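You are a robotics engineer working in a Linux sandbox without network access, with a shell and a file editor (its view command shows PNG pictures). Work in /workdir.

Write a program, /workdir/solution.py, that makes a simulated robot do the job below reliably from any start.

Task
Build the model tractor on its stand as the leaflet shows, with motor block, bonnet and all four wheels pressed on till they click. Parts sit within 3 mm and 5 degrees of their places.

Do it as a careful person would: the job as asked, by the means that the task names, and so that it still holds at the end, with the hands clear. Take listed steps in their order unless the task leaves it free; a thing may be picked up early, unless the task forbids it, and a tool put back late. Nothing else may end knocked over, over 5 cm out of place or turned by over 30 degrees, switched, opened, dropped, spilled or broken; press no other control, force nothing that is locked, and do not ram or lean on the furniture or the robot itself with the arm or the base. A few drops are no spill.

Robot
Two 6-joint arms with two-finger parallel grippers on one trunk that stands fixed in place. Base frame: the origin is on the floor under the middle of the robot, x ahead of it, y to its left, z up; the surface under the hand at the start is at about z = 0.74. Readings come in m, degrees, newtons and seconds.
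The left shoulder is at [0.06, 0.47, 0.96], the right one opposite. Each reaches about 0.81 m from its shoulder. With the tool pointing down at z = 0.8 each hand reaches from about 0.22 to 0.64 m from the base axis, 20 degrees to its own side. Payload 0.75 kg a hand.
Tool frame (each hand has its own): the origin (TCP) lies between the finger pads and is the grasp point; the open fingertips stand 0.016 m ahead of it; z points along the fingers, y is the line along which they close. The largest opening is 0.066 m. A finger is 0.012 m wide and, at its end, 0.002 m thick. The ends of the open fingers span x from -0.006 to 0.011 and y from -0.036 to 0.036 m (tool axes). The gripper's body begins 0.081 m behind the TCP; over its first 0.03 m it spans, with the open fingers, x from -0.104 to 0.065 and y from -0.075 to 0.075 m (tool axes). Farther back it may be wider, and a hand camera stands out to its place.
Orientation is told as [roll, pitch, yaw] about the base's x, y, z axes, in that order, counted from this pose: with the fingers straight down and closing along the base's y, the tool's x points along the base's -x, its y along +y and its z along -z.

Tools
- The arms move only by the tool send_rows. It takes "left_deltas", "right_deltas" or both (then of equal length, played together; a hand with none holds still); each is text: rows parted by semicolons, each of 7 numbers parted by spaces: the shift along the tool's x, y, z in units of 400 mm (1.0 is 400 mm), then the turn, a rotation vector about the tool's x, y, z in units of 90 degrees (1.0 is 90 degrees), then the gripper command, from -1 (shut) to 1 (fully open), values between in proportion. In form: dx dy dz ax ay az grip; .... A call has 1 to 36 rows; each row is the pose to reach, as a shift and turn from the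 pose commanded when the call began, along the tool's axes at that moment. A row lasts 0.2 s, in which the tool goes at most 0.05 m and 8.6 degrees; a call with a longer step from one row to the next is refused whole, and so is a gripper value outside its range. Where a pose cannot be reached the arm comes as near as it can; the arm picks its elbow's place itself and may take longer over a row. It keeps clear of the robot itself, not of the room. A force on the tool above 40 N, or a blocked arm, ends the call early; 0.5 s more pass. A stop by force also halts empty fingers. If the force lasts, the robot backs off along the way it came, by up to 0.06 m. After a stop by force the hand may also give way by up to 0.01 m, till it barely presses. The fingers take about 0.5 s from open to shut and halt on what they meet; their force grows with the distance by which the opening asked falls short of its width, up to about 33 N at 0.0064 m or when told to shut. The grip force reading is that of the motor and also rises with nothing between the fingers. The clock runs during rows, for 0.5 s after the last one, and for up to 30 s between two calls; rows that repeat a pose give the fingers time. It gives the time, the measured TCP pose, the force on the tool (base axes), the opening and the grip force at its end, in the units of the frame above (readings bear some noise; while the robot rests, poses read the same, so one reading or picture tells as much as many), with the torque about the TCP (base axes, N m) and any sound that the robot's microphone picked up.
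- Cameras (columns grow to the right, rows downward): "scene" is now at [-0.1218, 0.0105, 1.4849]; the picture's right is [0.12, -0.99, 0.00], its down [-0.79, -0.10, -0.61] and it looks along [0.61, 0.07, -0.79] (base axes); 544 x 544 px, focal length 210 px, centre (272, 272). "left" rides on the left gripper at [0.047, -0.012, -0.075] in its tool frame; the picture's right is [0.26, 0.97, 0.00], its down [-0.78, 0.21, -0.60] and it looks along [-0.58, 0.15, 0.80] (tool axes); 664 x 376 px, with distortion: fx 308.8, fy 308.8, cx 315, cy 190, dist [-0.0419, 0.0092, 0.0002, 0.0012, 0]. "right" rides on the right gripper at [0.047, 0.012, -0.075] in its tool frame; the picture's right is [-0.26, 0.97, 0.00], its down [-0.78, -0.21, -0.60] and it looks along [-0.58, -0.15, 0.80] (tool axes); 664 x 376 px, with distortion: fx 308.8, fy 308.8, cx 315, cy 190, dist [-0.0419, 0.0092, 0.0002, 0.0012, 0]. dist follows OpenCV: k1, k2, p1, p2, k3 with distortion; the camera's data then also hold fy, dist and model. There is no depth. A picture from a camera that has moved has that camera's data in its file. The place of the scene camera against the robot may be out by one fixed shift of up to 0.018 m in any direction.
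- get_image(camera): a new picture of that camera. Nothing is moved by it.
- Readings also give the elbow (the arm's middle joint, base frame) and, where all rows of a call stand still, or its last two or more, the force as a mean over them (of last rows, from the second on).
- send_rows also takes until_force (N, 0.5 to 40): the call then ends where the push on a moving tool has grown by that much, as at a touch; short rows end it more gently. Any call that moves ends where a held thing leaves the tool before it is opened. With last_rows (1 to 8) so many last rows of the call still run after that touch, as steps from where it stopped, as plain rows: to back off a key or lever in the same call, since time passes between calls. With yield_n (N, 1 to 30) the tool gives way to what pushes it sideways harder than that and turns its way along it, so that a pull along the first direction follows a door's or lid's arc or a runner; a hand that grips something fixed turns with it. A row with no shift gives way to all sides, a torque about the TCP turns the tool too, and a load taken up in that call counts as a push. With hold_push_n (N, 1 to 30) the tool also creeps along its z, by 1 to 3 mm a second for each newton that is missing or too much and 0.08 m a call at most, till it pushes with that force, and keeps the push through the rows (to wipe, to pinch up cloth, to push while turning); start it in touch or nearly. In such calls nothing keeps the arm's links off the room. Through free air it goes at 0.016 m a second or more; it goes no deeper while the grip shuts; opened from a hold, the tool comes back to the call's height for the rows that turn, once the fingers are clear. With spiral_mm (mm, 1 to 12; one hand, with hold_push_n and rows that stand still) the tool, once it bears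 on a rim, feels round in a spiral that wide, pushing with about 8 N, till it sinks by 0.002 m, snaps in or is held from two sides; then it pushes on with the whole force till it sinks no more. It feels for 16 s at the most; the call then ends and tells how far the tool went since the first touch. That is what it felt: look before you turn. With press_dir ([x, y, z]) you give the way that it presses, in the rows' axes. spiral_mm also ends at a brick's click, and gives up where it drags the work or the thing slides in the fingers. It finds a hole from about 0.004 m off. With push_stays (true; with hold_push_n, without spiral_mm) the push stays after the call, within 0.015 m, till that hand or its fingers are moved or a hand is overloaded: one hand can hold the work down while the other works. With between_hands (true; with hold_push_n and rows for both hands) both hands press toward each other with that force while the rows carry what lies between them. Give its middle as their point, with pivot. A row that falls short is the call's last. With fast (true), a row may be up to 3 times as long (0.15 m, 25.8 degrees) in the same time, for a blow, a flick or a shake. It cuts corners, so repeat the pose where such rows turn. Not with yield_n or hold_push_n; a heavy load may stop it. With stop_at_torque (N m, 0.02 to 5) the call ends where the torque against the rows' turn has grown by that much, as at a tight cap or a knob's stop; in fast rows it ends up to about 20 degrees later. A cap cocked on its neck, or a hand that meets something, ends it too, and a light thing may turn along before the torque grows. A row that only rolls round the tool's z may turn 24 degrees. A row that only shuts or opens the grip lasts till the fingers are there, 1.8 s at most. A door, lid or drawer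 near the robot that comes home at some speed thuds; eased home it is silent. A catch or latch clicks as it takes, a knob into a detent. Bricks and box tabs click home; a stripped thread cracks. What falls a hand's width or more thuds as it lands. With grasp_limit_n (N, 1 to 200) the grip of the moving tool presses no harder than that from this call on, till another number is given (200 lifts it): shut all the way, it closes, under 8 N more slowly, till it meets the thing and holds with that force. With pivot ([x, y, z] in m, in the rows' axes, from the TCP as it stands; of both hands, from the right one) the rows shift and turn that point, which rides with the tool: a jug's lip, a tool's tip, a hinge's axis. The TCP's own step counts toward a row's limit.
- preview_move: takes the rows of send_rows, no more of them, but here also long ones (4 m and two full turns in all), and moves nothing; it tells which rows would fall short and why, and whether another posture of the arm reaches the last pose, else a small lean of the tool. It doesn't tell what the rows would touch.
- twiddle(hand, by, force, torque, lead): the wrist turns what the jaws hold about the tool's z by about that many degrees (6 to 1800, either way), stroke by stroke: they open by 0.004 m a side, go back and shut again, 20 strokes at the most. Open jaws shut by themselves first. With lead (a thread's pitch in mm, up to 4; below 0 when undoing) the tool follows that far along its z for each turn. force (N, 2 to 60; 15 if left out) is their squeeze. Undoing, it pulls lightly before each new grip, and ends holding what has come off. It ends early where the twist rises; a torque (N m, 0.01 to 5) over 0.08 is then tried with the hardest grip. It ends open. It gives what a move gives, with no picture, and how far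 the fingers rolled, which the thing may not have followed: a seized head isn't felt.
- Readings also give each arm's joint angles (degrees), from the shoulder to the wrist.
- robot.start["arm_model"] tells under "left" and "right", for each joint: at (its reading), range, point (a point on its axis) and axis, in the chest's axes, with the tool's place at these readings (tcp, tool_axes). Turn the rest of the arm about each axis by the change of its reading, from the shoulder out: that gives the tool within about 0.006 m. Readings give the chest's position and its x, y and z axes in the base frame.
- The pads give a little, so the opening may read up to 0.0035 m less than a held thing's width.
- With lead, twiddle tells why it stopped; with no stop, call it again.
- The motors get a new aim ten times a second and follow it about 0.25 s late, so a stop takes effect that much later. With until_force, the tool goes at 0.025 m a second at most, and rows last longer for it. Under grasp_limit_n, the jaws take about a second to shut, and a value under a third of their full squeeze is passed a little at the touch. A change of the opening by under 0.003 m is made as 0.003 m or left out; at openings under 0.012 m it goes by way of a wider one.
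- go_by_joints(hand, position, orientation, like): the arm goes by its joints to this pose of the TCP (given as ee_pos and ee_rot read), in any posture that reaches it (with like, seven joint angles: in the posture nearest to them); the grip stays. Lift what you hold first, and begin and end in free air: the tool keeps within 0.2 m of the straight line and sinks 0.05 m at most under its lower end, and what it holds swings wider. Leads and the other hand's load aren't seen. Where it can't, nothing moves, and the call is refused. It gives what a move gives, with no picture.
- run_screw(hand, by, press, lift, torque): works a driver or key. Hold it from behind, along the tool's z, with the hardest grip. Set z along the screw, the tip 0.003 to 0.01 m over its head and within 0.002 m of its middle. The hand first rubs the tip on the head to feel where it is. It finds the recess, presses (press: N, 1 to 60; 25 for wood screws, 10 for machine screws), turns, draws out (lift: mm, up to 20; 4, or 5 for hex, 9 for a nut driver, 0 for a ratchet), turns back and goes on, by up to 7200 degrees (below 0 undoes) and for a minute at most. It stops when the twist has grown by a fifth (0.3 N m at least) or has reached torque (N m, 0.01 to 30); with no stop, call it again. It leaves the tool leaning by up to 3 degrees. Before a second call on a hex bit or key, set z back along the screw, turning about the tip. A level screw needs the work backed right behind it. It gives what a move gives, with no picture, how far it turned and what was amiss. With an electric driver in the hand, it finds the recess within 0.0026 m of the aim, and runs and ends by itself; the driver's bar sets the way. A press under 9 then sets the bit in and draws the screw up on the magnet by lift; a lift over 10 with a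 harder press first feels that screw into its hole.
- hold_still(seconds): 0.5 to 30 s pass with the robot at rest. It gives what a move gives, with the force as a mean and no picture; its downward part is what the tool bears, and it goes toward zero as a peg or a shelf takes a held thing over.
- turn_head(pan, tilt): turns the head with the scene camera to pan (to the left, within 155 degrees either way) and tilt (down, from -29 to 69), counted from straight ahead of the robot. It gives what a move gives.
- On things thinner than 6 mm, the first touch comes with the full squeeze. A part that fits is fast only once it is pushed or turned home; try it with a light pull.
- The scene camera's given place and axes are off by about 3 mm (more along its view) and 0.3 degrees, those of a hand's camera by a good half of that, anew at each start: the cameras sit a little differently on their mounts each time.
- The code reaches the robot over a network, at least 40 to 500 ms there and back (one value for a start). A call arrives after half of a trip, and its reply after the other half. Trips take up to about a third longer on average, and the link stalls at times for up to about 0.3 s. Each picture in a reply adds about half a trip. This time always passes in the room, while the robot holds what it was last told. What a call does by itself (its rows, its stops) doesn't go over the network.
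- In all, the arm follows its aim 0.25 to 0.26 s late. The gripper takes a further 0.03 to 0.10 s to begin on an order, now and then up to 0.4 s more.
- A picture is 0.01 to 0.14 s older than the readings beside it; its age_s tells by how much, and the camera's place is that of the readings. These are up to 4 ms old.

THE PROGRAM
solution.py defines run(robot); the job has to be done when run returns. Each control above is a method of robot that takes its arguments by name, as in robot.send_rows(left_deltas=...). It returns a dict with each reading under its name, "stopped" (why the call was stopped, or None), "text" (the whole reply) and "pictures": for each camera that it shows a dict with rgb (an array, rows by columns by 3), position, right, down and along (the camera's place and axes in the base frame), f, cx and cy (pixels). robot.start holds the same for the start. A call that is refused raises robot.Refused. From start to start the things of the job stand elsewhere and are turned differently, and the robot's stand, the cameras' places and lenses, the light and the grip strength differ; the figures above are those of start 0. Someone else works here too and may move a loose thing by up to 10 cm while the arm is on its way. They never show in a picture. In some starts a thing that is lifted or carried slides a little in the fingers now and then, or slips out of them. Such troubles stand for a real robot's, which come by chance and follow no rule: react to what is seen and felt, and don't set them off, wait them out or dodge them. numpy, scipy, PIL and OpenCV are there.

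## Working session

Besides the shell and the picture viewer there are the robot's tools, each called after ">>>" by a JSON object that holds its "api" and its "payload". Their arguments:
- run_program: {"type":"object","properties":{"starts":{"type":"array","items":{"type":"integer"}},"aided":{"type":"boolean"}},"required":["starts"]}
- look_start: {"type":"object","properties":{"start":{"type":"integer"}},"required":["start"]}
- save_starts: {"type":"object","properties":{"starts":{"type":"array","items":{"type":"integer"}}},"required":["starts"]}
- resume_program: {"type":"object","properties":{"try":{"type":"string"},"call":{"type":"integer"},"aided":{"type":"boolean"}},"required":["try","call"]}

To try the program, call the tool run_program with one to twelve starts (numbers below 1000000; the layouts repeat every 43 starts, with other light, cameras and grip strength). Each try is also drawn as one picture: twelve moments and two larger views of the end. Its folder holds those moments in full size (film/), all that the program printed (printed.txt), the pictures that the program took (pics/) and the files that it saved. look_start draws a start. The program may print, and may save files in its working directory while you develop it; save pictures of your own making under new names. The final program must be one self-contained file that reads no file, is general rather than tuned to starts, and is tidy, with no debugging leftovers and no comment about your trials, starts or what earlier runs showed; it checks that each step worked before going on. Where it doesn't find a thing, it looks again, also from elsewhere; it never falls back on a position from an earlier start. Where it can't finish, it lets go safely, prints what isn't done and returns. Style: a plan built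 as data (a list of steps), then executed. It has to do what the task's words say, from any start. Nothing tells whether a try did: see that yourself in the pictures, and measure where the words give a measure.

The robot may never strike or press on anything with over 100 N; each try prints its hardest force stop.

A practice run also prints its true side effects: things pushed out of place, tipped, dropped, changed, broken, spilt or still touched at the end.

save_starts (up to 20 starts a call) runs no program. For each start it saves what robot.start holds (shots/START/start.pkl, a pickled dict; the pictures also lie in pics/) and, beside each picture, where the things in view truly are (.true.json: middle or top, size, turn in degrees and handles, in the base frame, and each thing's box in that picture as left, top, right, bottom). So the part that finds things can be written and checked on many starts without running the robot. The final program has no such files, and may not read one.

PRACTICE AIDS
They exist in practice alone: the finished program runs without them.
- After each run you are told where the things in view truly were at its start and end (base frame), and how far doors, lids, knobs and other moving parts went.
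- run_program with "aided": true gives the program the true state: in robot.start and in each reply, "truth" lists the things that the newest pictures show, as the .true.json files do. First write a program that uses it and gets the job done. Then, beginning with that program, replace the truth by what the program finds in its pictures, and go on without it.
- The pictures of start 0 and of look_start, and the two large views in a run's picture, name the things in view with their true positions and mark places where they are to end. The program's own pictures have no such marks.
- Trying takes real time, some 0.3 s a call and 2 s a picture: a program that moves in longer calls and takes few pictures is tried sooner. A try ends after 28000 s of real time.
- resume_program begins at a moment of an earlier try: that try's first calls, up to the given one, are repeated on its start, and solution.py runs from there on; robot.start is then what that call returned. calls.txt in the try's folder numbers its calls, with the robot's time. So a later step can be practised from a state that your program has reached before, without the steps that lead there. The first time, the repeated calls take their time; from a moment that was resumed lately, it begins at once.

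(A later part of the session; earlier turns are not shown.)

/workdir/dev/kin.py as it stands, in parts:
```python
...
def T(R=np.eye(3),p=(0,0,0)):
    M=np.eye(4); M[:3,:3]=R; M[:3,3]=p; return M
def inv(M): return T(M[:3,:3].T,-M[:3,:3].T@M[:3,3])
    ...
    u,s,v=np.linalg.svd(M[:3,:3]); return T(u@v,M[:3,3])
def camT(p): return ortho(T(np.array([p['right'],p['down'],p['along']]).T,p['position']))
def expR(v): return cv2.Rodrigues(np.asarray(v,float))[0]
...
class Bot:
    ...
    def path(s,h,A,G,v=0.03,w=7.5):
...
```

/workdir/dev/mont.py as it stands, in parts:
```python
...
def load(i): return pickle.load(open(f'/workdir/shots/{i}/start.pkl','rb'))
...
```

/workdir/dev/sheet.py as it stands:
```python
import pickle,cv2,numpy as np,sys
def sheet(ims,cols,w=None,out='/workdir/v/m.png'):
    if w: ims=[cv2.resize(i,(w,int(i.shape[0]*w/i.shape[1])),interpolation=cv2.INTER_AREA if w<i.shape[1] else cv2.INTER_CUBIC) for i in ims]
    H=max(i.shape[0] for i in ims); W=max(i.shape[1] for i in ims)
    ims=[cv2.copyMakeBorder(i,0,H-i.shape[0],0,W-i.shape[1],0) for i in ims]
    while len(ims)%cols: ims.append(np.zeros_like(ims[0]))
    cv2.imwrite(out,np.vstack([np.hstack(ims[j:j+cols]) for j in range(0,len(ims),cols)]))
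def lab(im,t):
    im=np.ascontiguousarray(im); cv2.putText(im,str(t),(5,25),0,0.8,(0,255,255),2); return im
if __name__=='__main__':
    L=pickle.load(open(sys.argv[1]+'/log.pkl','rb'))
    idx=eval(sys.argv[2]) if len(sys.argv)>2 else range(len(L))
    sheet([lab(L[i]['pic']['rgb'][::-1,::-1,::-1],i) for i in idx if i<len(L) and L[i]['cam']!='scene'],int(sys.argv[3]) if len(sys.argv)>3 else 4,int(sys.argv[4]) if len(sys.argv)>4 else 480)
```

```bash
cd /workdir; mkdir -p src
cat > src/a_geom.py <<'E'
"""Builds the model tractor on its stand. Lengths are in mm, poses are 4 x 4 matrices."""
import itertools
from dataclasses import dataclass

import cv2
import numpy as np
from scipy.spatial.transform import Rotation

# ---------------------------------------------------------------- geometry

X, Y, Z = np.eye(3)


def pose(rotation=np.eye(3), place=(0, 0, 0)):
    matrix = np.eye(4)
    matrix[:3, :3], matrix[:3, 3] = rotation, place
    return matrix


def shift(x=0.0, y=0.0, z=0.0):
    return pose(place=(x, y, z))


def exp_rot(vector):
    return cv2.Rodrigues(np.asarray(vector, float))[0]


def log_rot(rotation):
    return Rotation.from_matrix(rotation[:3, :3]).as_rotvec()


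def turn(axis, degrees):
    return pose(exp_rot(np.asarray(axis, float) * np.radians(degrees)))


def inverse(matrix):
    return pose(matrix[:3, :3].T, -matrix[:3, :3].T @ matrix[:3, 3])


def apply(matrix, points):
    return np.asarray(points, float) @ matrix[:3, :3].T + matrix[:3, 3]


def unit(vectors):
    return vectors / np.maximum(np.linalg.norm(vectors, axis=-1, keepdims=True), 1e-9)


def twist(vector):
    """The pose for a shift and a rotation vector, given as six numbers."""
    return pose(exp_rot(vector[3:6]), vector[:3])


def untwist(matrix):
    return np.r_[matrix[:3, 3], log_rot(matrix)]


def apart(a, b):
    """Distance and angle in degrees between two poses."""
    step = untwist(inverse(a) @ b)
    return np.linalg.norm(step[:3]), np.degrees(np.linalg.norm(step[3:]))


def squared_up(axes, place):
    u, _, v = np.linalg.svd(np.array(axes, float).T)
    return pose(u @ v, place)


def swing(a, b):
    """The shortest turn that takes direction a to direction b."""
    axis = np.cross(a, b)
    if np.linalg.norm(axis) < 1e-9:
        axis = np.cross(a, X if abs(a[0]) < 0.9 else Y) * 1e-6
    return pose(exp_rot(unit(axis) * np.arctan2(np.linalg.norm(np.cross(a, b)), np.dot(a, b))))


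def angle(a, b):
    return np.degrees(np.arccos(np.clip(np.dot(unit(a), unit(b)), -1, 1)))


def heading(matrix):
    return np.degrees(np.arctan2(matrix[1, 0], matrix[0, 0]))


def wrap(degrees):
    return (degrees + 180) % 360 - 180


E
cat > src/b_solids.py <<'E'
# ---------------------------------------------------------------- solid models


@dataclass
class Solid:
    """A convex body lofted through rings of corners and grown by a radius."""
    rings: np.ndarray
    colour: str
    radius: float = 0.0
    creased: bool = True

    def at(self, matrix):
        return Solid(apply(matrix, self.rings), self.colour, self.radius, self.creased)


def box(x0, x1, y0, y1, z0, z1, colour, radius=0.0):
    (x0, x1), (y0, y1), (z0, z1) = [(min(p) + radius, max(p) - radius) for p in ((x0, x1), (y0, y1), (z0, z1))]
    rings = [[(x0, y0, z), (x1, y0, z), (x1, y1, z), (x0, y1, z)] for z in (z0, z1)]
    return Solid(np.array(rings, float), colour, radius, min(x1 - x0, y1 - y0, z1 - z0) + 2 * radius > 1.5)


def lathe(foot, axis, profile, colour, sides=14):
    """A round body about an axis through foot; profile lists (height, radius)."""
    around = np.arange(sides) * 2 * np.pi / sides
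    grow = 2 / (1 + np.cos(np.pi / sides))
    rings = [np.c_[grow * r * np.cos(around), grow * r * np.sin(around), np.full(sides, h)] for h, r in profile]
    thick = abs(profile[-1][0] - profile[0][0]) > 1.5
    return Solid(np.array(rings), colour, 0.0, thick).at(shift(*foot) @ swing(Z, unit(np.array(axis, float))))


def rod(start, end, radius, colour):
    step = np.subtract(end, start).astype(float)
    solid = lathe(start, step, [(0, radius), (np.linalg.norm(step), radius)], colour, 10)
    solid.creased = False
    return solid


def prism(outline, y0, y1, colour, radius=0.0):
    """A convex outline in x and z, drawn out along y."""
    return Solid(np.array([[(x, y, z) for x, z in outline] for y in (y0, y1)], float), colour, radius)


def peg(x, y, z, radius=2.5, height=8.0, axis=Z):
    return lathe((x, y, z), axis, [(0, radius), (height - 2.5, radius), (height, radius * 0.55)], 'steel', 12)


def spot(place, axis, radius, colour):
    return lathe(place, axis, [(0, radius), (0.15, radius)], colour)


class Model:
    """Solids made ready for ray casting and for finding their visible edges."""

    def __init__(self, solids):
        self.solids = solids
        self.planes, ends, sides, owner, count = [], [], [], [], 0
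        for index, solid in enumerate(solids):
            rings = solid.rings
            levels, n = rings.shape[:2]
            following = np.roll(rings, -1, 1)
            bands = np.cross(following[1:] - rings[:-1], rings[1:] - following[:-1]).reshape(-1, 3)
            caps = np.cross(rings[[0, -1]], following[[0, -1]]).sum(1)
            normals = unit(np.vstack([bands, caps]))
            middles = np.vstack([(rings[:-1] + following[:-1] + rings[1:] + following[1:]).reshape(-1, 3) / 4,
                                 rings[[0, -1]].mean(1)])
            normals *= np.where(((middles - rings.mean((0, 1))) * normals).sum(1) < 0, -1, 1)[:, None]
            self.planes.append((normals, (normals * middles).sum(1) + solid.radius))
            corner = np.arange(levels * n).reshape(levels, n)
            face = np.vstack([np.full(n, len(bands)), corner[:-1], np.full(n, len(bands) + 1)])
            ends.append(count + np.c_[np.r_[corner.ravel(), corner[:-1].ravel()],
                                      np.r_[np.roll(corner, -1, 1).ravel(), corner[1:].ravel()]])
            sides.append(normals[np.c_[np.r_[face[:-1].ravel(), corner[:-1].ravel()],
                                       np.r_[face[1:].ravel(), np.roll(corner[:-1], 1, 1).ravel()]]])
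            owner.append(np.full(len(ends[-1]), index))
            count += levels * n
        self.corners = np.vstack([s.rings.reshape(-1, 3) for s in solids])
        self.ends, self.sides, self.owner = np.vstack(ends), np.vstack(sides), np.concatenate(owner)
        self.radii = np.array([s.radius for s in solids])
        self.colours = np.array([COLOUR_NAMES.index(s.colour) for s in solids])
        self.creased = (np.array([s.creased for s in solids])[self.owner]
                        & ((self.sides[:, 0] * self.sides[:, 1]).sum(1) < 0.5))
        self.middles = np.array([s.rings.mean((0, 1)) for s in solids])
        self.reaches = self.radii + [np.linalg.norm(s.rings - m, axis=2).max() for s, m in zip(solids, self.middles)]
        self.middle = (self.corners.min(0) + self.corners.max(0)) / 2
        self.reach = np.linalg.norm(self.corners - self.middle, axis=1).max()

    def cast(self, eye, rays, skip=None):
        """Depth, solid and surface normal where each unit ray first meets the model."""
        depth, hit, normal = np.full(len(rays), np.inf), np.full(len(rays), -1), np.zeros((len(rays), 3))
        offsets = self.middles - eye
        near = offsets @ rays.T > np.sqrt(np.maximum((offsets ** 2).sum(1) - self.reaches ** 2, 0))[:, None]
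        near[(offsets ** 2).sum(1) < self.reaches ** 2] = True
        if skip is not None:
            near[skip, np.arange(len(rays))] = False
        for index in np.flatnonzero(near.any(1)):
            which = np.flatnonzero(near[index])
            normals, heights = self.planes[index]
            slope = normals @ rays[which].T + 1e-12
            reach = (heights - normals @ eye)[:, None] / slope
            entries = np.where(slope < 0, reach, -np.inf)
            enter = entries.max(0)
            nearer = (enter < np.where(slope > 0, reach, np.inf).min(0)) & (enter > 0) & (enter < depth[which])
            which = which[nearer]
            depth[which], hit[which], normal[which] = enter[nearer], index, normals[entries[:, nearer].argmax(0)]
        return depth, hit, normal

    def edges(self, eye, spacing):
        """Points on the outlines and creases seen from eye, spacing radians apart, hidden or not."""
        a, b = self.corners[self.ends[:, 0]], self.corners[self.ends[:, 1]]
        sight = (a + b) / 2 - eye
        distance = np.linalg.norm(sight, axis=1)
        facing = np.einsum('eij,ej->ei', self.sides, sight) / distance[:, None]
        outline = (facing[:, 0] < 0) != (facing[:, 1] < 0)
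        usable = outline | (self.creased & (facing.max(1) < -0.15))
        length = np.linalg.norm(np.cross(b - a, sight), axis=1) / distance ** 2 * usable
        total = np.cumsum(length)
        marks = np.arange(spacing / 2, total[-1], spacing)
        edge = np.searchsorted(total, marks)
        share = 1 - (total[edge] - marks) / length[edge]
        along = (b - a)[edge]
        points = a[edge] + along * share[:, None]
        between = unit(self.sides[edge].sum(1))
        across = unit(np.cross(along, points - eye))
        across *= np.where((across * between).sum(1) < 0, -1, 1)[:, None]
        points += np.where(outline[edge, None], across, between) * self.radii[self.owner[edge], None]
        return points, across, outline[edge], edge, share

    def distance(self, points):
        """For each point about how far it lies outside the model (below zero inside)."""
        gaps = np.linalg.norm(points[:, None] - self.middles, axis=2) - self.reaches
        result = np.full(len(points), 15.0)
        for index in np.flatnonzero(gaps.min(0) < 15):
            which = np.flatnonzero(gaps[:, index] < 15)
            normals, heights = self.planes[index]
            result[which] = np.minimum(result[which], (points[which] @ normals.T - heights).max(1))
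        return result


E
cat > src/d_vision.py <<'E'
# ---------------------------------------------------------------- pictures


class Picture:
    """A camera picture with its lens, its colours measured against white, and where it was taken from."""

    def __init__(self, data):
        self.rgb = np.asarray(data['rgb'], np.float32)
        self.height, self.width = self.rgb.shape[:2]
        self.focal = data['f']
        self.matrix = np.array([[data['f'], 0, data['cx']], [0, data.get('fy', data['f']), data['cy']], [0, 0, 1.0]])
        self.lens = np.array(data.get('dist', np.zeros(5)), float)
        self.read_pose = squared_up([data['right'], data['down'], data['along']], np.array(data['position']) * 1000)
        self.pose = self.read_pose
        self.white = np.full(3, 200.0, np.float32)
        self.hidden = np.zeros((self.height, self.width), bool)

    def project(self, points):
        """Pixels of points given in the camera's axes."""
        flat = points[..., :2] / np.maximum(points[..., 2:], 1.0)
        x, y = flat[..., 0], flat[..., 1]
        k1, k2, p1, p2, k3 = self.lens
        r = np.minimum(x * x + y * y, 3.0)
        swell = 1 + r * (k1 + r * (k2 + r * k3))
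        bent = np.stack([x * swell + 2 * p1 * x * y + p2 * (r + 2 * x * x),
                         y * swell + 2 * p2 * x * y + p1 * (r + 2 * y * y)], -1)
        return bent * self.matrix.diagonal()[:2] + self.matrix[:2, 2]

    def rays(self, pixels):
        flat = cv2.undistortPoints(np.asarray(pixels, float).reshape(-1, 1, 2), self.matrix, self.lens)[:, 0]
        return unit(np.c_[flat, np.ones(len(flat))])

    def shows(self, pixels, margin=3):
        """Which pixels lie in the picture and are not behind the fingers."""
        u = np.clip(np.rint(pixels[..., 0]).astype(int), 0, self.width - 1)
        v = np.clip(np.rint(pixels[..., 1]).astype(int), 0, self.height - 1)
        inside = (u >= margin) & (u < self.width - margin) & (v >= margin) & (v < self.height - margin)
        return inside & ~self.hidden[v, u]

    def sample(self, pixels):
        return cv2.remap(self.rgb, pixels.astype(np.float32), None, cv2.INTER_LINEAR, borderMode=cv2.BORDER_REPLICATE)

    def tones(self, rgb):
        """Log brightness and two log colour ratios against white."""
        r, g, b = np.moveaxis(np.log((rgb + 6) / (self.white + 6) + 0.03), -1, 0)
        return np.stack([(r + g + b) / 3, r - g, g - b], -1)


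def likeness(tones, colours):
    """From 0 to 1: how well tones fit the colours with these indices."""
    miss = np.einsum('...ij,...j->...i', COLOUR_SCALES[colours], tones - COLOUR_MEANS[colours])
    return (1 + (miss * miss).sum(-1) / 8) ** -3


@dataclass
class Edges:
    """Visible edge points of a model, in its own axes, with the colours on either side."""
    points: np.ndarray
    across: np.ndarray
    inner: np.ndarray
    outer: np.ndarray
    trust: np.ndarray
    source: tuple


def visible_edges(picture, model, in_camera, others=(), spacing=3.0):
    """others: (model, pose in the camera) of things that may hide the model or lie behind it."""
    eye = inverse(in_camera)[:3, 3]
    points, across, outline, edge, share = model.edges(eye, spacing / picture.focal)
    seen = apply(in_camera, points)
    keep = picture.shows(picture.project(seen)) & (seen[:, 2] > 25)
    points, across, outline, edge, share = (a[keep] for a in (points, across, outline, edge, share))
    owner = model.owner[edge]
    rays = points + across * 0.2 - eye
    distance = np.linalg.norm(rays, axis=1)
    rays = unit(rays)
    depth, hit, normal = model.cast(eye, rays, owner)
    inner, outer = model.colours[owner], np.where(hit < 0, -1, model.colours[hit])
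    for other, other_in_camera in others:
        relative = inverse(other_in_camera) @ in_camera
        other_depth, other_hit, _ = other.cast(apply(relative, eye), rays @ relative[:3, :3].T)
        outer = np.where(other_depth < depth, other.colours[other_hit], outer)
        depth = np.minimum(depth, other_depth)
    outer = np.where(outline, outer, inner)
    flush = np.einsum('eij,ej->ei', model.sides[edge], normal).max(1) > 0.9
    seam = outline & (outer == inner) & (depth < distance + 1.5) & flush
    keep = (depth > distance - 0.8 - model.radii[owner]) & ~seam
    trust = np.where(outer == inner, np.where(outline, 0.5, 0.35), 1.0)
    return Edges(points[keep], across[keep], inner[keep], outer[keep], trust[keep], (edge[keep], share[keep]))


def match_edges(picture, edges, in_camera, span):
    """Seeks each edge within span pixels across itself. Gives the offsets, their worth and their Jacobian."""
    seen = apply(in_camera, edges.points)
    pixels = picture.project(seen)
    nudged = [picture.project(seen + axis * 0.01) for axis in in_camera[:3, :3].T]
    moves = (np.stack(nudged, -1) - pixels[..., None]) / 0.01
    sight = unit(edges.points - inverse(in_camera)[:3, 3])
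    along = unit(np.einsum('nij,nj->ni', moves, np.cross(sight, edges.across)))
    normal = along[:, ::-1] * [1, -1]
    normal *= np.sign(np.einsum('ni,nij,nj->n', normal, moves, edges.across))[:, None]
    steps = np.arange(-span - 3, span + 4)
    line = pixels[:, None] + normal[:, None] * steps[:, None]
    rgb = sum(picture.sample(line + along[:, None] * side) for side in (-1.2, 0, 1.2)) / 3
    slope = np.linalg.norm(rgb[:, 2:] - rgb[:, :-2], axis=2)[:, 1:-1]
    before, here, after = slope[:, :-2], slope[:, 1:-1], slope[:, 2:]
    fine = 0.5 * (before - after) / np.minimum(before - 2 * here + after, -1e-6)
    offsets = steps[3:-3] + np.clip(fine, -0.5, 0.5)
    contrast = here / (rgb[:, 3:-3].mean(2) + 40)
    worth = contrast ** 2 / (contrast ** 2 + 0.15 ** 2) * ((here >= before) & (here > after))
    tones = picture.tones(rgb)
    inside = likeness(tones, edges.inner[:, None])
    outside = np.where(edges.outer[:, None] < 0, 1 - 0.8 * inside, likeness(tones, edges.outer[:, None]))
    worth *= (0.1 + 0.9 * np.sqrt(inside[:, 1:-5])) * (0.1 + 0.9 * np.sqrt(outside[:, 5:-1]))
    worth *= picture.shows(line[:, 3:-3])
    best = (worth * np.exp(-(offsets / span) ** 2)).argmax(1)
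    rows = np.arange(len(best))
    gradient = np.einsum('ni,nij->nj', normal, moves)
    return offsets[rows, best], worth[rows, best], np.c_[gradient, np.cross(edges.points, gradient)]


E
cat > dev/models0.py <<'E'
# parametric models for fitting (dev only)
def m_chassis(p):
    s=[box(-p.pl,p.pl,-p.pw,p.pw,0,p.pt,'blue',p.pr),
       box(p.fx0,p.fx1,-p.fw,p.fw,p.fz0,p.fz1,'frame',1.0),
       box(p.fx1-3,p.nx1,-p.nw,p.nw,p.nz0,p.nz1,'frame',0.8),
       box(p.hx0,p.hx1,-p.hw,p.hw,p.hz0,p.hz1,'frame',p.hr),
       box(p.hx0-p.tl,p.hx0,-p.tw,p.tw,p.tz0,p.tz1,'black',0.5),
       box(p.ax-p.aw,p.ax+p.aw,-p.ay,p.ay,p.az-p.aw,p.az+p.aw,'frame',0.8),
       peg(p.mr,0,p.fz1,p.mrr,p.ph),peg(p.mf,0,p.fz1,p.mfr,p.ph),peg(p.sf,0,p.hz1,p.r,p.ph),peg(p.sr,0,p.hz1,p.r,p.ph)]
    for x in (p.p0,p.p1):
        s+=[lathe((x,0,p.pt),Z,[(0,p.fr),(p.fh,p.fr2)],'steel',20),rod((x,0,p.pt+p.fh),(x,0,p.fz0),p.por,'steel')]
    for k in (1,-1):
        s+=[box(p.sx0,p.sx1,k*(p.hw-2),k*p.sy,p.sz0,p.hz1,'frame',0.8),
            box(p.bx0,p.bx1,k*p.hw,k*p.by,p.bz-2.4,p.bz,'black',0.4),
            lathe((p.rx,k*p.hw,p.rz),k*Y,[(0,p.tr0),(p.ty-p.hw,p.tr1)],'frame',18),
            lathe((p.rx,k*p.ty,p.rz),k*Y,[(0,p.cr),(p.cy-p.ty,p.cr)],'steel',18),
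            peg(p.rx,k*p.cy,p.rz,p.rr,p.ry-p.cy,k*Y),
            lathe((p.ax,k*p.ay,p.az),k*Y,[(0,p.fcr),(p.fcy-p.ay,p.fcr)],'steel',18),
            peg(p.ax,k*p.fcy,p.az,p.far,p.fy-p.fcy,k*Y),
            peg(p.grx,k*p.gry,p.fz1,p.r,p.ph),peg(p.bax,k*p.bay,p.nz1,p.r,p.ph),peg(p.dax,k*p.day,p.hz1,p.r,p.ph),
            peg(p.rox,k*p.roy,p.hz1,p.r,p.ph),peg(p.g0,k*p.gy,p.hz1,p.r,p.ph),peg(p.g1,k*p.gy,p.hz1,p.r,p.ph)]
    return s
P_chassis=dict(pl=105,pw=62,pt=7,pr=.5,fx0=-9,fx1=75,fw=13,fz0=54,fz1=66.3,nx1=96.3,nw=11.7,nz0=50,nz1=56,hx0=-94.5,hx1=-10,hw=15.3,hz0=54,hz1=80,hr=1.8,tl=11,tw=4,tz0=56,tz1=60,
 ax=58,aw=4,ay=33,az=48.4,mr=3.6,mf=40,mrr=2,mfr=3.5,ph=8,sf=-56.5,sr=-68.5,r=2.5,p0=-62,p1=25.7,fr=10,fh=3,fr2=6,por=5,sx0=-76,sx1=-48,sy=34.3,sz0=75,bx0=-33.5,bx1=-10,by=32,bz=60,
 rx=-62,rz=66.6,tr0=10,tr1=8,ty=34,cr=5.5,cy=37,rr=3,ry=54.4,fcr=5,fcy=35,far=2.5,fy=45.3,grx=64,gry=7.3,bax=87,bay=6.8,dax=-21,day=7.2,rox=-88,roy=9,g0=-70.6,g1=-54.4,gy=27.4)
E
cat > dev/lib.py <<'E'
import pickle,sys,os,time,json,glob,types
D='/workdir/'
def src(*pre):
    return ''.join(open(f).read() for f in sorted(glob.glob(D+'src/*.py')) if os.path.basename(f)[0] in pre or not pre)
sys.path.insert(0,D+'dev')
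from sheet import sheet,lab
def loadlog(run): return pickle.load(open(glob.glob(D+f'runs/{run}*/log.pkl')[0],'rb'))
E
python3 - <<'E'
import sys; sys.path.insert(0,'dev')
from lib import *
import numpy as np,cv2
L=loadlog('006_start25')
# finger silhouettes: per-pixel max over many pictures
ims=[]
for h in('left','right'):
    A=[e['pic']['rgb'] for r in('006_start25','007_start25') for e in loadlog(r) if e['cam']==h]
    m=np.percentile(np.array(A)[...,1],80,axis=0).astype(np.uint8); ims.append(cv2.cvtColor(m,cv2.COLOR_GRAY2BGR))
S=[e['pic']['rgb'][...,::-1] for e in L if e['cam']=='scene'][0]
s0=pickle.load(open('shots/38/start.pkl','rb'))['pictures']['scene']['rgb'][...,::-1]
s1=pickle.load(open('shots/2/start.pkl','rb'))['pictures']['scene']['rgb'][...,::-1][120:330,60:280]
g=lambda i:(255*(i/255.)**.55).astype(np.uint8)
sheet(ims+[g(s0),cv2.resize(g(s1),None,fx=2.6,fy=2.6,interpolation=cv2.INTER_CUBIC)],2)
E
```

```text
(no output)
```

View /workdir/v/m.png

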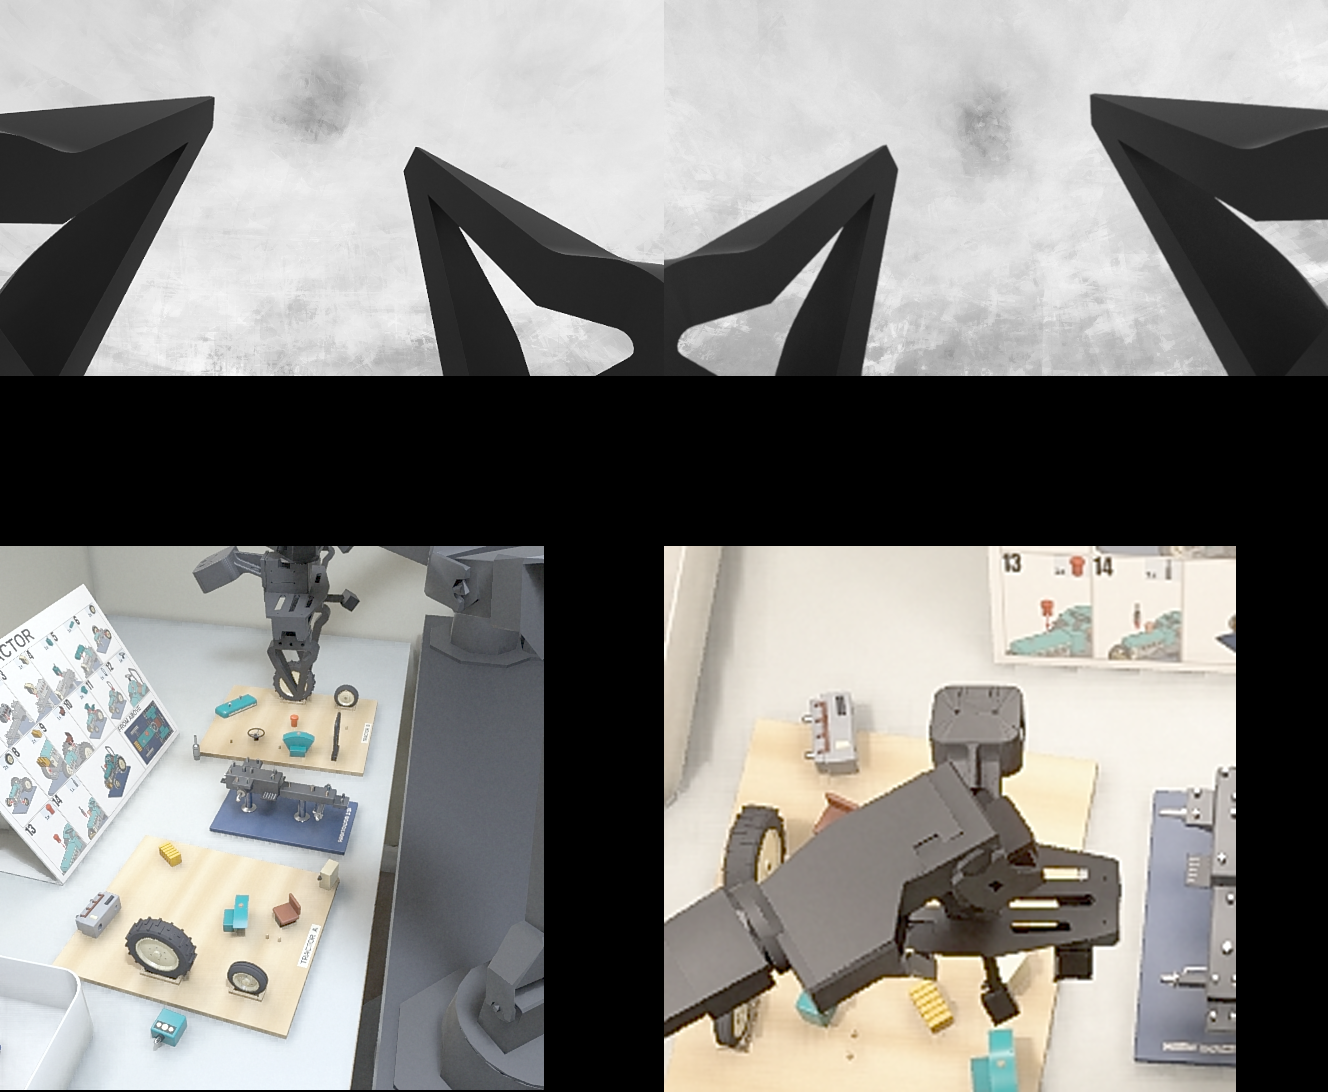

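```bash
cd /workdir; cat > dev/ba.py <<'E'
import sys; sys.path.insert(0,'/workdir/dev')
from lib import *
from types import SimpleNamespace as NS
exec(src('a','b'))
COLOUR_NAMES=['blue','frame','black','steel','teal','grey','cream','yellow','brown','red','copper','orange','tyre','table','wood']
COLOUR_MEANS=np.zeros((15,3),np.float32); COLOUR_SCALES=np.zeros((15,3,3),np.float32)
if os.path.exists(D+'dev/colours.py'): exec(open(D+'dev/colours.py').read())
exec(src('d')); exec(open(D+'dev/models0.py').read())
FM={'left':[[(217,93),(216,128),(88,376),(0,376),(0,110)],[(416,142),(400,170),(439,376),(664,376),(664,262),(620,252)]]}
FM['right']=[[(427,90),(424,127),(562,376),(664,376),(664,104)],[(223,141),(237,169),(205,376),(0,376),(0,255),(40,247)]]
def mkpic(e):
    p=Picture(e['pic']); m=np.zeros((p.height,p.width),np.uint8)
    for poly in FM[e['cam']]: cv2.fillPoly(m,[np.array(poly)],1)
    p.hidden=cv2.dilate(m,np.ones((9,9),np.uint8))>0; p.e=e
    return p
def refine(p,model,M,spans=(8,6,4,3,2,2),others=(),prior=None):
    for span in spans:
        E=visible_edges(p,model,M,others)
        if len(E.points)<10: return M,0
        d,w,J=match_edges(p,E,M,span); w=w*E.trust
        J=np.c_[J[:,:3],J[:,3:]-np.cross(model.middle,J[:,:3])]; x=np.zeros(6)
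        for it in range(5):
            r=d-J@x; ww=w/(1+(r/max(.6,span/2/(1+it)))**2)**2
            x=np.linalg.solve((J.T*ww)@J+np.diag([.02]*3+[20]*3),(J.T*ww)@d)
        M=M@shift(*model.middle)@twist(x)@shift(*-model.middle)
    r=d-J@x
    return M,(w*np.exp(-r*r/1.5)).sum()/E.trust.sum()
def overlay(p,items,scale=3,pad=12,gam=.65,crop=None):
    uv=[];
    for i,(model,M) in enumerate(items):
        E=visible_edges(p,model,M,[o for j,o in enumerate(items) if j!=i],spacing=2.0); uv.append(p.project(apply(M,E.points)))
    a=np.vstack(uv if crop is None else [uv[crop]]); 
    if len(a)==0: a=np.array([[0,0],[p.width,p.height]])
    lo=np.maximum(a.min(0).astype(int)-pad,0); hi=a.max(0).astype(int)+pad
    im=(255*(p.rgb[lo[1]:hi[1],lo[0]:hi[0],::-1]/255)**gam).astype(np.uint8)
    if scale>20: scale=scale/max(im.shape[:2])
    im=cv2.resize(im,None,fx=scale,fy=scale,interpolation=cv2.INTER_CUBIC)
    for k,u in enumerate(uv):
        for q in ((u-lo+.5)*scale-.5)*16: cv2.circle(im,(int(q[0]),int(q[1])),12,[(255,0,255),(0,255,0),(0,0,255),(255,255,0)][k%4],-1,cv2.LINE_AA,4)
    return np.ascontiguousarray(im[::-1,::-1])
def bundle(fn,P,views,fixed=(),spans=(4,3,3,2,2,2),sig=1.0,cons=None):
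    """views: list of [picture, in_camera]"""
    keys=[k for k in P if k not in fixed]; P0=dict(P); P=dict(P); n=len(keys)
    for span in spans:
        m=Model(fn(NS(**P)))
        dV=np.array([(np.vstack([s.rings.reshape(-1,3) for s in fn(NS(**{**P,k:P[k]+.01}))])-m.corners)/.01 for k in keys])
        dR=np.array([(np.array([s.radius for s in fn(NS(**{**P,k:P[k]+.01}))])-m.radii)/.01 for k in keys])
        data=[]
        for v in views:
            p,M=v[:2]; E=visible_edges(p,m,M,v[2] if len(v)>2 else (),spacing=2.0); d,w,J=match_edges(p,E,M,span); w=w*E.trust
            ed,sh=E.source; dp=dV[:,m.ends[ed,0]]*(1-sh)[:,None]+dV[:,m.ends[ed,1]]*sh[:,None]
            base=m.corners[m.ends[ed,0]]*(1-sh)[:,None]+m.corners[m.ends[ed,1]]*sh[:,None]
            dp=dp+dR[:,m.owner[ed],None]*unit(E.points-base)
            data.append([d,w,J,np.einsum('knj,nj->nk',dp,J[:,:3]),np.zeros(6)])
        y=np.zeros(n); dev=np.array([P0[k]-P[k] for k in keys])
        for it in range(4):
            H=np.eye(n)/sig**2*3; g=H@dev; bk=[]
            if cons:
                c0=np.array(cons(NS(**P))); Jc=np.array([(np.array(cons(NS(**{**P,k:P[k]+.01})))-c0)/.01 for k in keys]).T
                H=H+Jc.T@Jc*3000; g=g-Jc.T@c0*3000
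            for d,w,J,K,x in data:
                r=d-J@x-K@y; ww=w/(1+(r/max(.6,span/2/(1+it)))**2)**2
                A=np.linalg.inv((J.T*ww)@J+np.diag([.02]*3+[20]*3)); B=(J.T*ww)@K; a=(J.T*ww)@d
                H=H+(K.T*ww)@K-B.T@A@B; g=g+(K.T*ww)@d-B.T@A@a; bk.append((A,B,a))
            y=np.linalg.solve(H,g)
            for t,(A,B,a) in zip(data,bk): t[4]=A@(a-B@y)
        for v,t in zip(views,data): v[1]=v[1]@twist(t[4])
        for k,dy in zip(keys,y): P[k]+=dy
    r=np.concatenate([d-J@x-K@y for d,w,J,K,x in data]); w=np.concatenate([t[1] for t in data])
    print('support %.3f'%((w*np.exp(-r*r/1.5)).mean()),'mad %.2f'%np.median(np.abs(r[w>.3*np.median(w)])))
    return {k:round(float(v),2) for k,v in P.items()}
def truth_pose(t): return shift(t['centre'][0]*1000,t['centre'][1]*1000,740)@turn(Z,t['yaw']-90)
def read_tcp(e):
    h=e['cam']; return pose(Rotation.from_euler('xyz',e['last'][h+'_ee_rot'],degrees=True).as_matrix()@np.diag([-1.,1,-1]),np.array(e['last'][h+'_ee_pos'])*1000)
E
cat > dev/f1.py <<'E'
exec(open('/workdir/dev/ba.py').read())
m=Model(m_chassis(NS(**P_chassis)))
def coarse(p,M):
    t=p.tones(cv2.resize(p.rgb,None,fx=.25,fy=.25,interpolation=cv2.INTER_AREA)); hid=cv2.resize(p.hidden.astype(np.float32),t.shape[1::-1])>0
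    blue=np.clip((-t[...,1]-t[...,2]-.1)*5,-1,1)*~hid; dark=np.clip((-.5-t[...,0])*3,-1,1)*~hid
    g=np.mgrid[0:t.shape[0],0:t.shape[1]][::-1].reshape(2,-1).T*4+1.5; rays=p.rays(g); best=(-1e9,)
    for roll in (-6,-3,0,3,6):
      for dz in (-10,0,10):
        N=shift(z=dz)@turn(Z,roll)@M; I=inverse(N); _,hit,_=m.cast(I[:3,3],rays@I[:3,:3].T); hit=hit.reshape(blue.shape)
        s=sum(cv2.matchTemplate(cv2.copyMakeBorder(a.astype(np.float32),12,12,12,12,0),b.astype(np.float32),cv2.TM_CCORR) for a,b in((blue,hit==0),(dark*.5,hit>=0)))
        j,i=np.unravel_index(s.argmax(),s.shape)
        if s.max()>best[0]: best=(s.max(),swing(Z,unit(np.array([(i-12)*4/330,(j-12)*4/330,1])))@N)
    return best[1]
views=[]
for run in('006_start25','006_start6'):
    for e in loadlog(run):
        if e['cam']=='scene': continue
        p=mkpic(e); W=truth_pose([t for t in e['truth'] if 'chassis' in t['name']][0]); p.W=W; p.run=run
        M=coarse(p,inverse(p.read_pose)@W)
        c=[refine(p,m,M@shift(z=50)@twist(np.random.randn(6)*[1,1,1,.03,.03,.01]*(k>0))@shift(z=-50),(12,10,8,6,4,3,2,2)) for k in range(4)]
        M,s=max(c,key=lambda a:a[1]); views.append([p,M]); print('%.2f'%s,end=' ')
pickle.dump([(v[0].e,v[1],v[0].W,v[0].run) for v in views],open('dev/chassis_views.pkl','wb'))
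sheet([overlay(v[0],[(m,v[1])],640) for v in views[2:30:5]],3)
E
time python3 dev/f1.py
```

```text
0.52 0.51 0.48 0.33 0.19 0.21 0.53 0.27 0.18 0.49 0.51 0.55 0.54 0.42 0.45 0.44 0.42 0.46 0.47 0.47 0.46 0.43 0.44 0.48 0.44 0.47 0.43 0.42 0.54 0.47 0.26 0.48 0.39 0.46 0.48 0.49 0.51 0.47 0.44 0.52 0.51 0.52 0.26 0.50 0.47 0.41 0.49 0.47 0.45 0.48 0.47 0.43 0.47 0.52 0.46 0.48 
real	1m10.354s
user	1m22.279s
sys	0m0.584s
```

View /workdir/v/m.png

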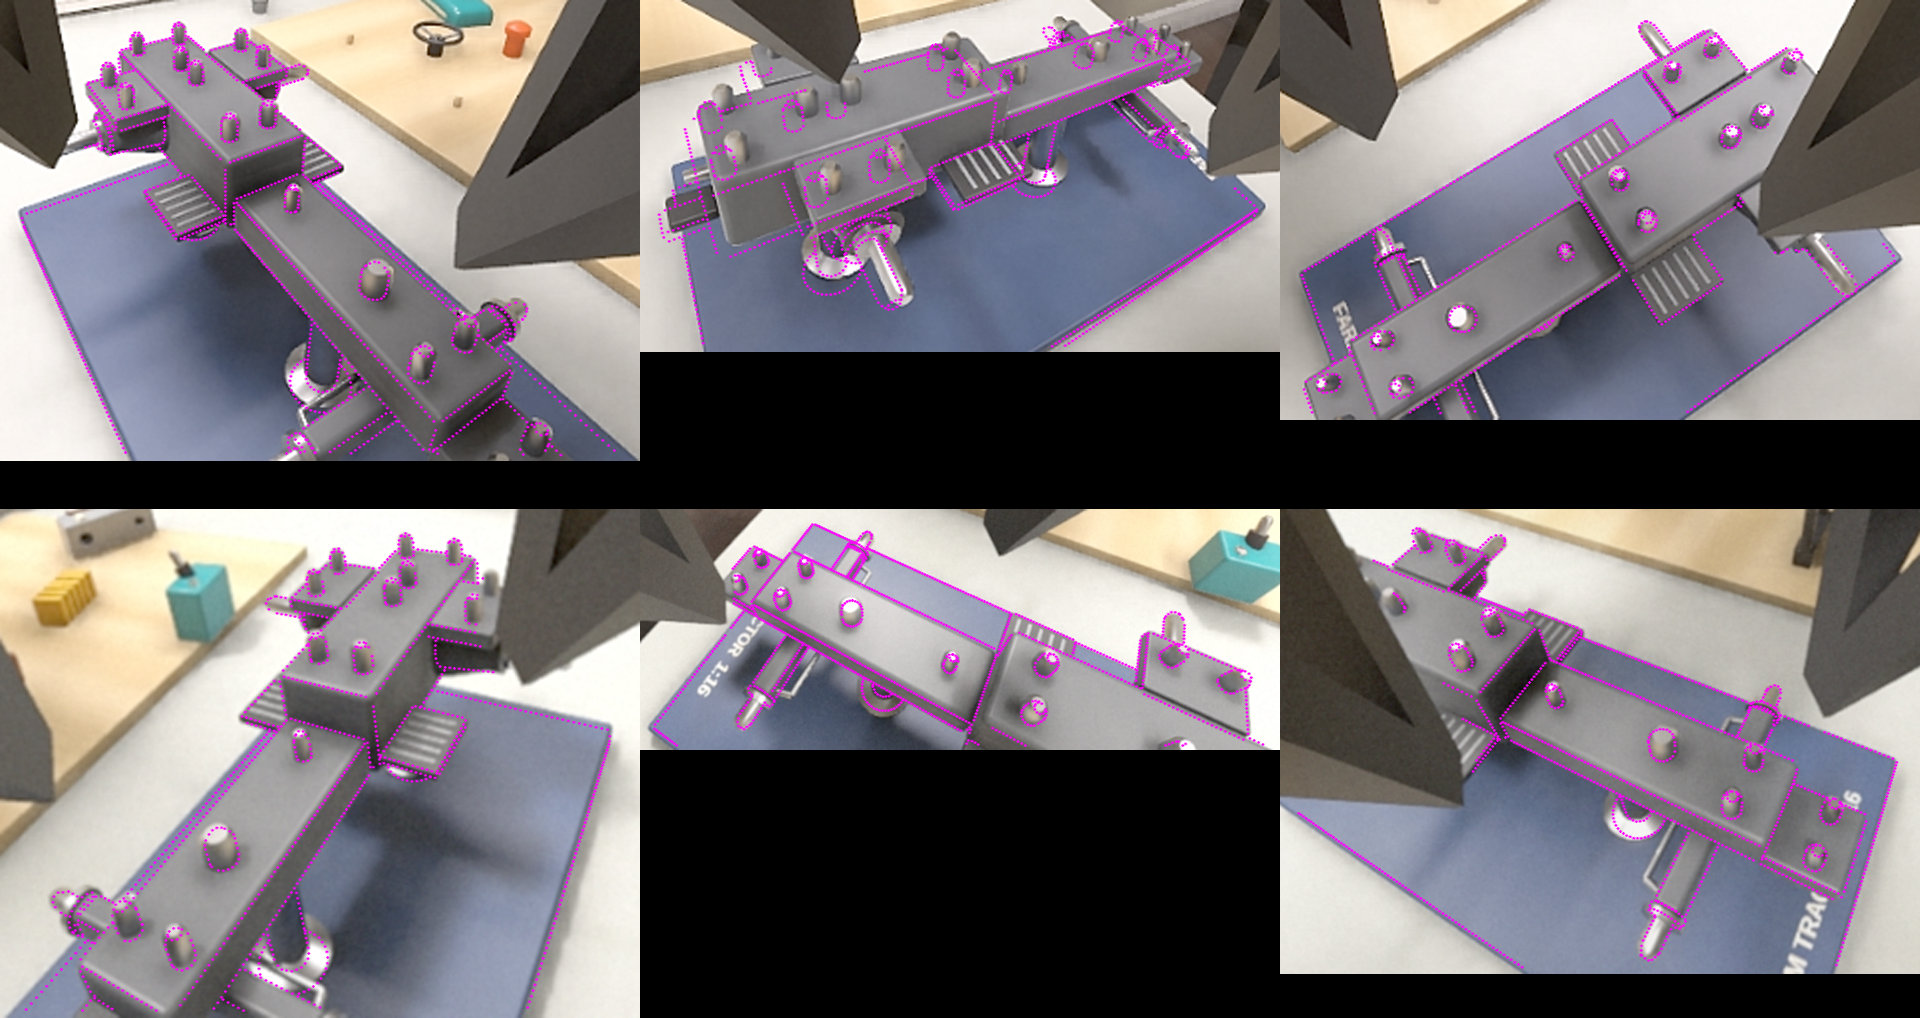

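```bash
cd /workdir; cat > dev/f2.py <<'E'
exec(open('/workdir/dev/ba.py').read())
V=pickle.load(open('dev/chassis_views.pkl','rb'))
m=Model(m_chassis(NS(**P_chassis)))
views=[]
for e,M,W,run in V:
    p=mkpic(e); p.W=W;p.run=run
    M,s=refine(p,m,M,(2,))
    if s>.38: views.append([p,M])
P=bundle(m_chassis,P_chassis,views,fixed=('pw',),spans=(5,4,4,3,3,2,2,2),sig=2)
print(P)
pickle.dump((P,[(v[0].e,v[1],v[0].W,v[0].run) for v in views]),open('dev/chassis_fit.pkl','wb'))
m=Model(m_chassis(NS(**P)))
np.set_printoptions(precision=1,suppress=True,linewidth=150)
for p,M in views:
    tcp=read_tcp(p.e); true=p.W@inverse(M)@inverse(p.read_pose)@tcp
    E=untwist(inverse(tcp)@true)
    if p.run.endswith('25'): print(p.e['cam'][0],np.array(p.e['last'][p.e['cam']+'_joint angles'])[[0,1,3,4,5,6]].round(),'world',true[:3,3]-tcp[:3,3],np.degrees(log_rot(true@inverse(tcp))),'tool',E[:3],np.degrees(E[3:]))
E
time python3 dev/f2.py
```

```text
support 0.478 mad 0.25
{'pl': 105.15, 'pw': 62.0, 'pt': 9.15, 'pr': -0.9, 'fx0': -8.44, 'fx1': 75.88, 'fw': 12.86, 'fz0': 52.76, 'fz1': 65.97, 'nx1': 96.53, 'nw': 11.99, 'nz0': 48.56, 'nz1': 55.96, 'hx0': -93.29, 'hx1': -8.69, 'hw': 15.22, 'hz0': 52.12, 'hz1': 80.27, 'hr': 2.78, 'tl': 12.15, 'tw': 4.8, 'tz0': 57.56, 'tz1': 58.15, 'ax': 58.35, 'aw': 3.98, 'ay': 34.14, 'az': 48.02, 'mr': 4.61, 'mf': 41.01, 'mrr': 2.43, 'mfr': 4.0, 'ph': 8.2, 'sf': -54.55, 'sr': -66.66, 'r': 2.51, 'p0': -61.11, 'p1': 25.98, 'fr': 11.26, 'fh': 4.18, 'fr2': 5.95, 'por': 5.83, 'sx0': -75.02, 'sx1': -46.98, 'sy': 34.69, 'sz0': 74.31, 'bx0': -32.83, 'bx1': -8.34, 'by': 32.5, 'bz': 59.86, 'rx': -61.09, 'rz': 66.24, 'tr0': 10.73, 'tr1': 7.95, 'ty': 35.06, 'cr': 6.05, 'cy': 37.33, 'rr': 2.99, 'ry': 54.57, 'fcr': 5.92, 'fcy': 34.28, 'far': 3.03, 'fy': 45.58, 'grx': 64.33,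 'gry': 7.13, 'bax': 87.68, 'bay': 6.64, 'dax': -20.03, 'day': 6.74, 'rox': -86.34, 'roy': 9.11, 'g0': -69.17, 'g1': -53.01, 'gy': 27.28}
l [ 68.  30.  84. -27.  61.  80.] world [6.4 3.6 2.5] [ 3.8 -3.  -1.4] tool [-6.8  3.7  0.5] [-2.9 -3.   2.9]
l [ 74.  31.  91. -48.  56. 103.] world [ 6.8 -1.6  5.7] [ 2.9 -3.7 -1.5] tool [-8.8 -1.7 -0. ] [-1.2 -3.7  3. ]
l [ 57.  17. 105. -10.  34.  19.] world [ 3.2  3.3 -3.3] [ 4.1 -1.7 -2.7] tool [1.4 4.6 3.1] [-2.6  1.7  4.2]
l [ 58.  44.  52. -14.  88. -76.] world [6.8 4.3 1.9] [ 3.9 -1.9 -0.7] tool [8.1 1.7 0.2] [1.2 4.1 1.1]
l [  57.   36.   68.  -13.   70. -119.] world [6.6 3.1 0.5] [ 3.8 -1.5 -1.2] tool [ 6.5 -3.1  1.1] [3.4 1.5 2.1]
l [  53.   32.   75.   -2.   60. -171.] world [ 4.9  2.7 -2.8] [ 4.4 -1.3 -1.9] tool [ 0.8 -5.3  3.1] [ 3.5 -2.1  2.8]
l [ 48.  34.  69.  11.  67. 135.] world [ 2.2  3.1 -4.6] [ 4.6 -1.2 -2.5] tool [-4.2 -2.2  3.6] [ 0.5 -4.6  2.7]
l [47. 44. 51. 15. 85. 91.] world [ 2.4  4.3 -4.4] [ 4.7 -1.1 -1.8] tool [-5.7  1.3  3. ] [-2.9 -4.1  1.1]
r [63. 52. 45. -5. 81. 63.] world [-4.   2.7  3.7] [ 1.5 -1.5 -2.5] tool [ 3.7  2.7 -4.1] [-1.3 -1.5  2.6]
r [ 71.  45.  59. -25.  71.  77.] world [-6.9  4.9  3.8] [ 2.4 -0.9 -1.4] tool [ 4.7  4.8 -6.4] [-1.6 -0.9  2.2]
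r [ 76.  44.  69. -44.  64.  95.] world [-8.7  5.3  2.8] [ 2.9 -0.2 -0.6] tool [ 4.9  5.2 -7.7] [-1.8 -0.2  2.4]
r [61. 47. 54. -2. 75. 17.] world [-1.5  2.8  3.2] [ 1.7 -1.5 -2.3] tool [-1.2  3.  -3.2] [ 0.1 -2.2  2.3]
r [ 61.  27.  89. -11.  41.  24.] world [-3.5  2.6  5.7] [ 2.4 -0.4 -1.7] tool [-1.7  4.2 -5.5] [-0.7 -1.9  2.1]
r [ 63.  24. 106. -46.  17.  59.] world [-9.4  3.5  4.5] [ 2.1  1.  -0.7] tool [ 0.4  9.1 -6.2] [-1.3 -0.7  2. ]
r [ 59.  47.  53.   2.  76. -32.] world [0.4 3.7 3. ] [ 1.5 -1.5 -2.7] tool [-3.9 -0.5 -2.7] [ 1.7 -1.5  2.6]
r [ 47.  31.  83.  22.  50. -54.] world [1.7 2.4 3.5] [ 0.1 -0.7 -2.6] tool [-3.7 -1.6 -2.2] [ 1.7 -0.1  2.1]
r [ 42.  30.  97.  51.  38. -85.] world [ 1.4 -1.7  0.7] [-0.3 -0.3 -2.7] tool [ 0.8 -1.3 -1.6] [2.  0.3 1.9]
r [ 57.  53.  42.   5.  84. -79.] world [0.4 6.6 2.3] [ 1.5 -1.3 -2.8] tool [-4.6 -4.9 -1.8] [ 2.2 -0.2  2.6]
r [ 42.  59.  28.  25.  94. -92.] world [2.2 4.7 0.3] [-0.7 -1.1 -3.5] tool [-1.8 -4.9  0.5] [1.8 1.3 3.1]
r [  61.   53.   36.  -13.   85. -119.] world [-0.9  9.2  3.9] [ 2.3 -0.9 -2.4] tool [ 0.1 -9.1 -4.2] [1.6 0.8 2.9]
r [  57.   46.   50.   -4.   71. -167.] world [-3.1  8.4  4.6] [ 1.7 -0.8 -2.5] tool [ 4.7 -8.1 -3.6] [0.  1.8 2.6]
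r [ 53.  48.  42.   9.  78. 142.] world [-4.9  6.3  3.7] [ 0.9 -0.8 -2.6] tool [ 7.1 -4.9 -2. ] [-1.5  0.9  2.3]
r [ 63.  65.  18.  -5.  98. 108.] world [-5.8  5.7  2.7] [ 1.1 -1.6 -2.6] tool [ 7.9 -0.2 -3.4] [-1.7 -0.3  2.8]
real	0m45.347s
user	0m46.682s
sys	0m0.808s
```

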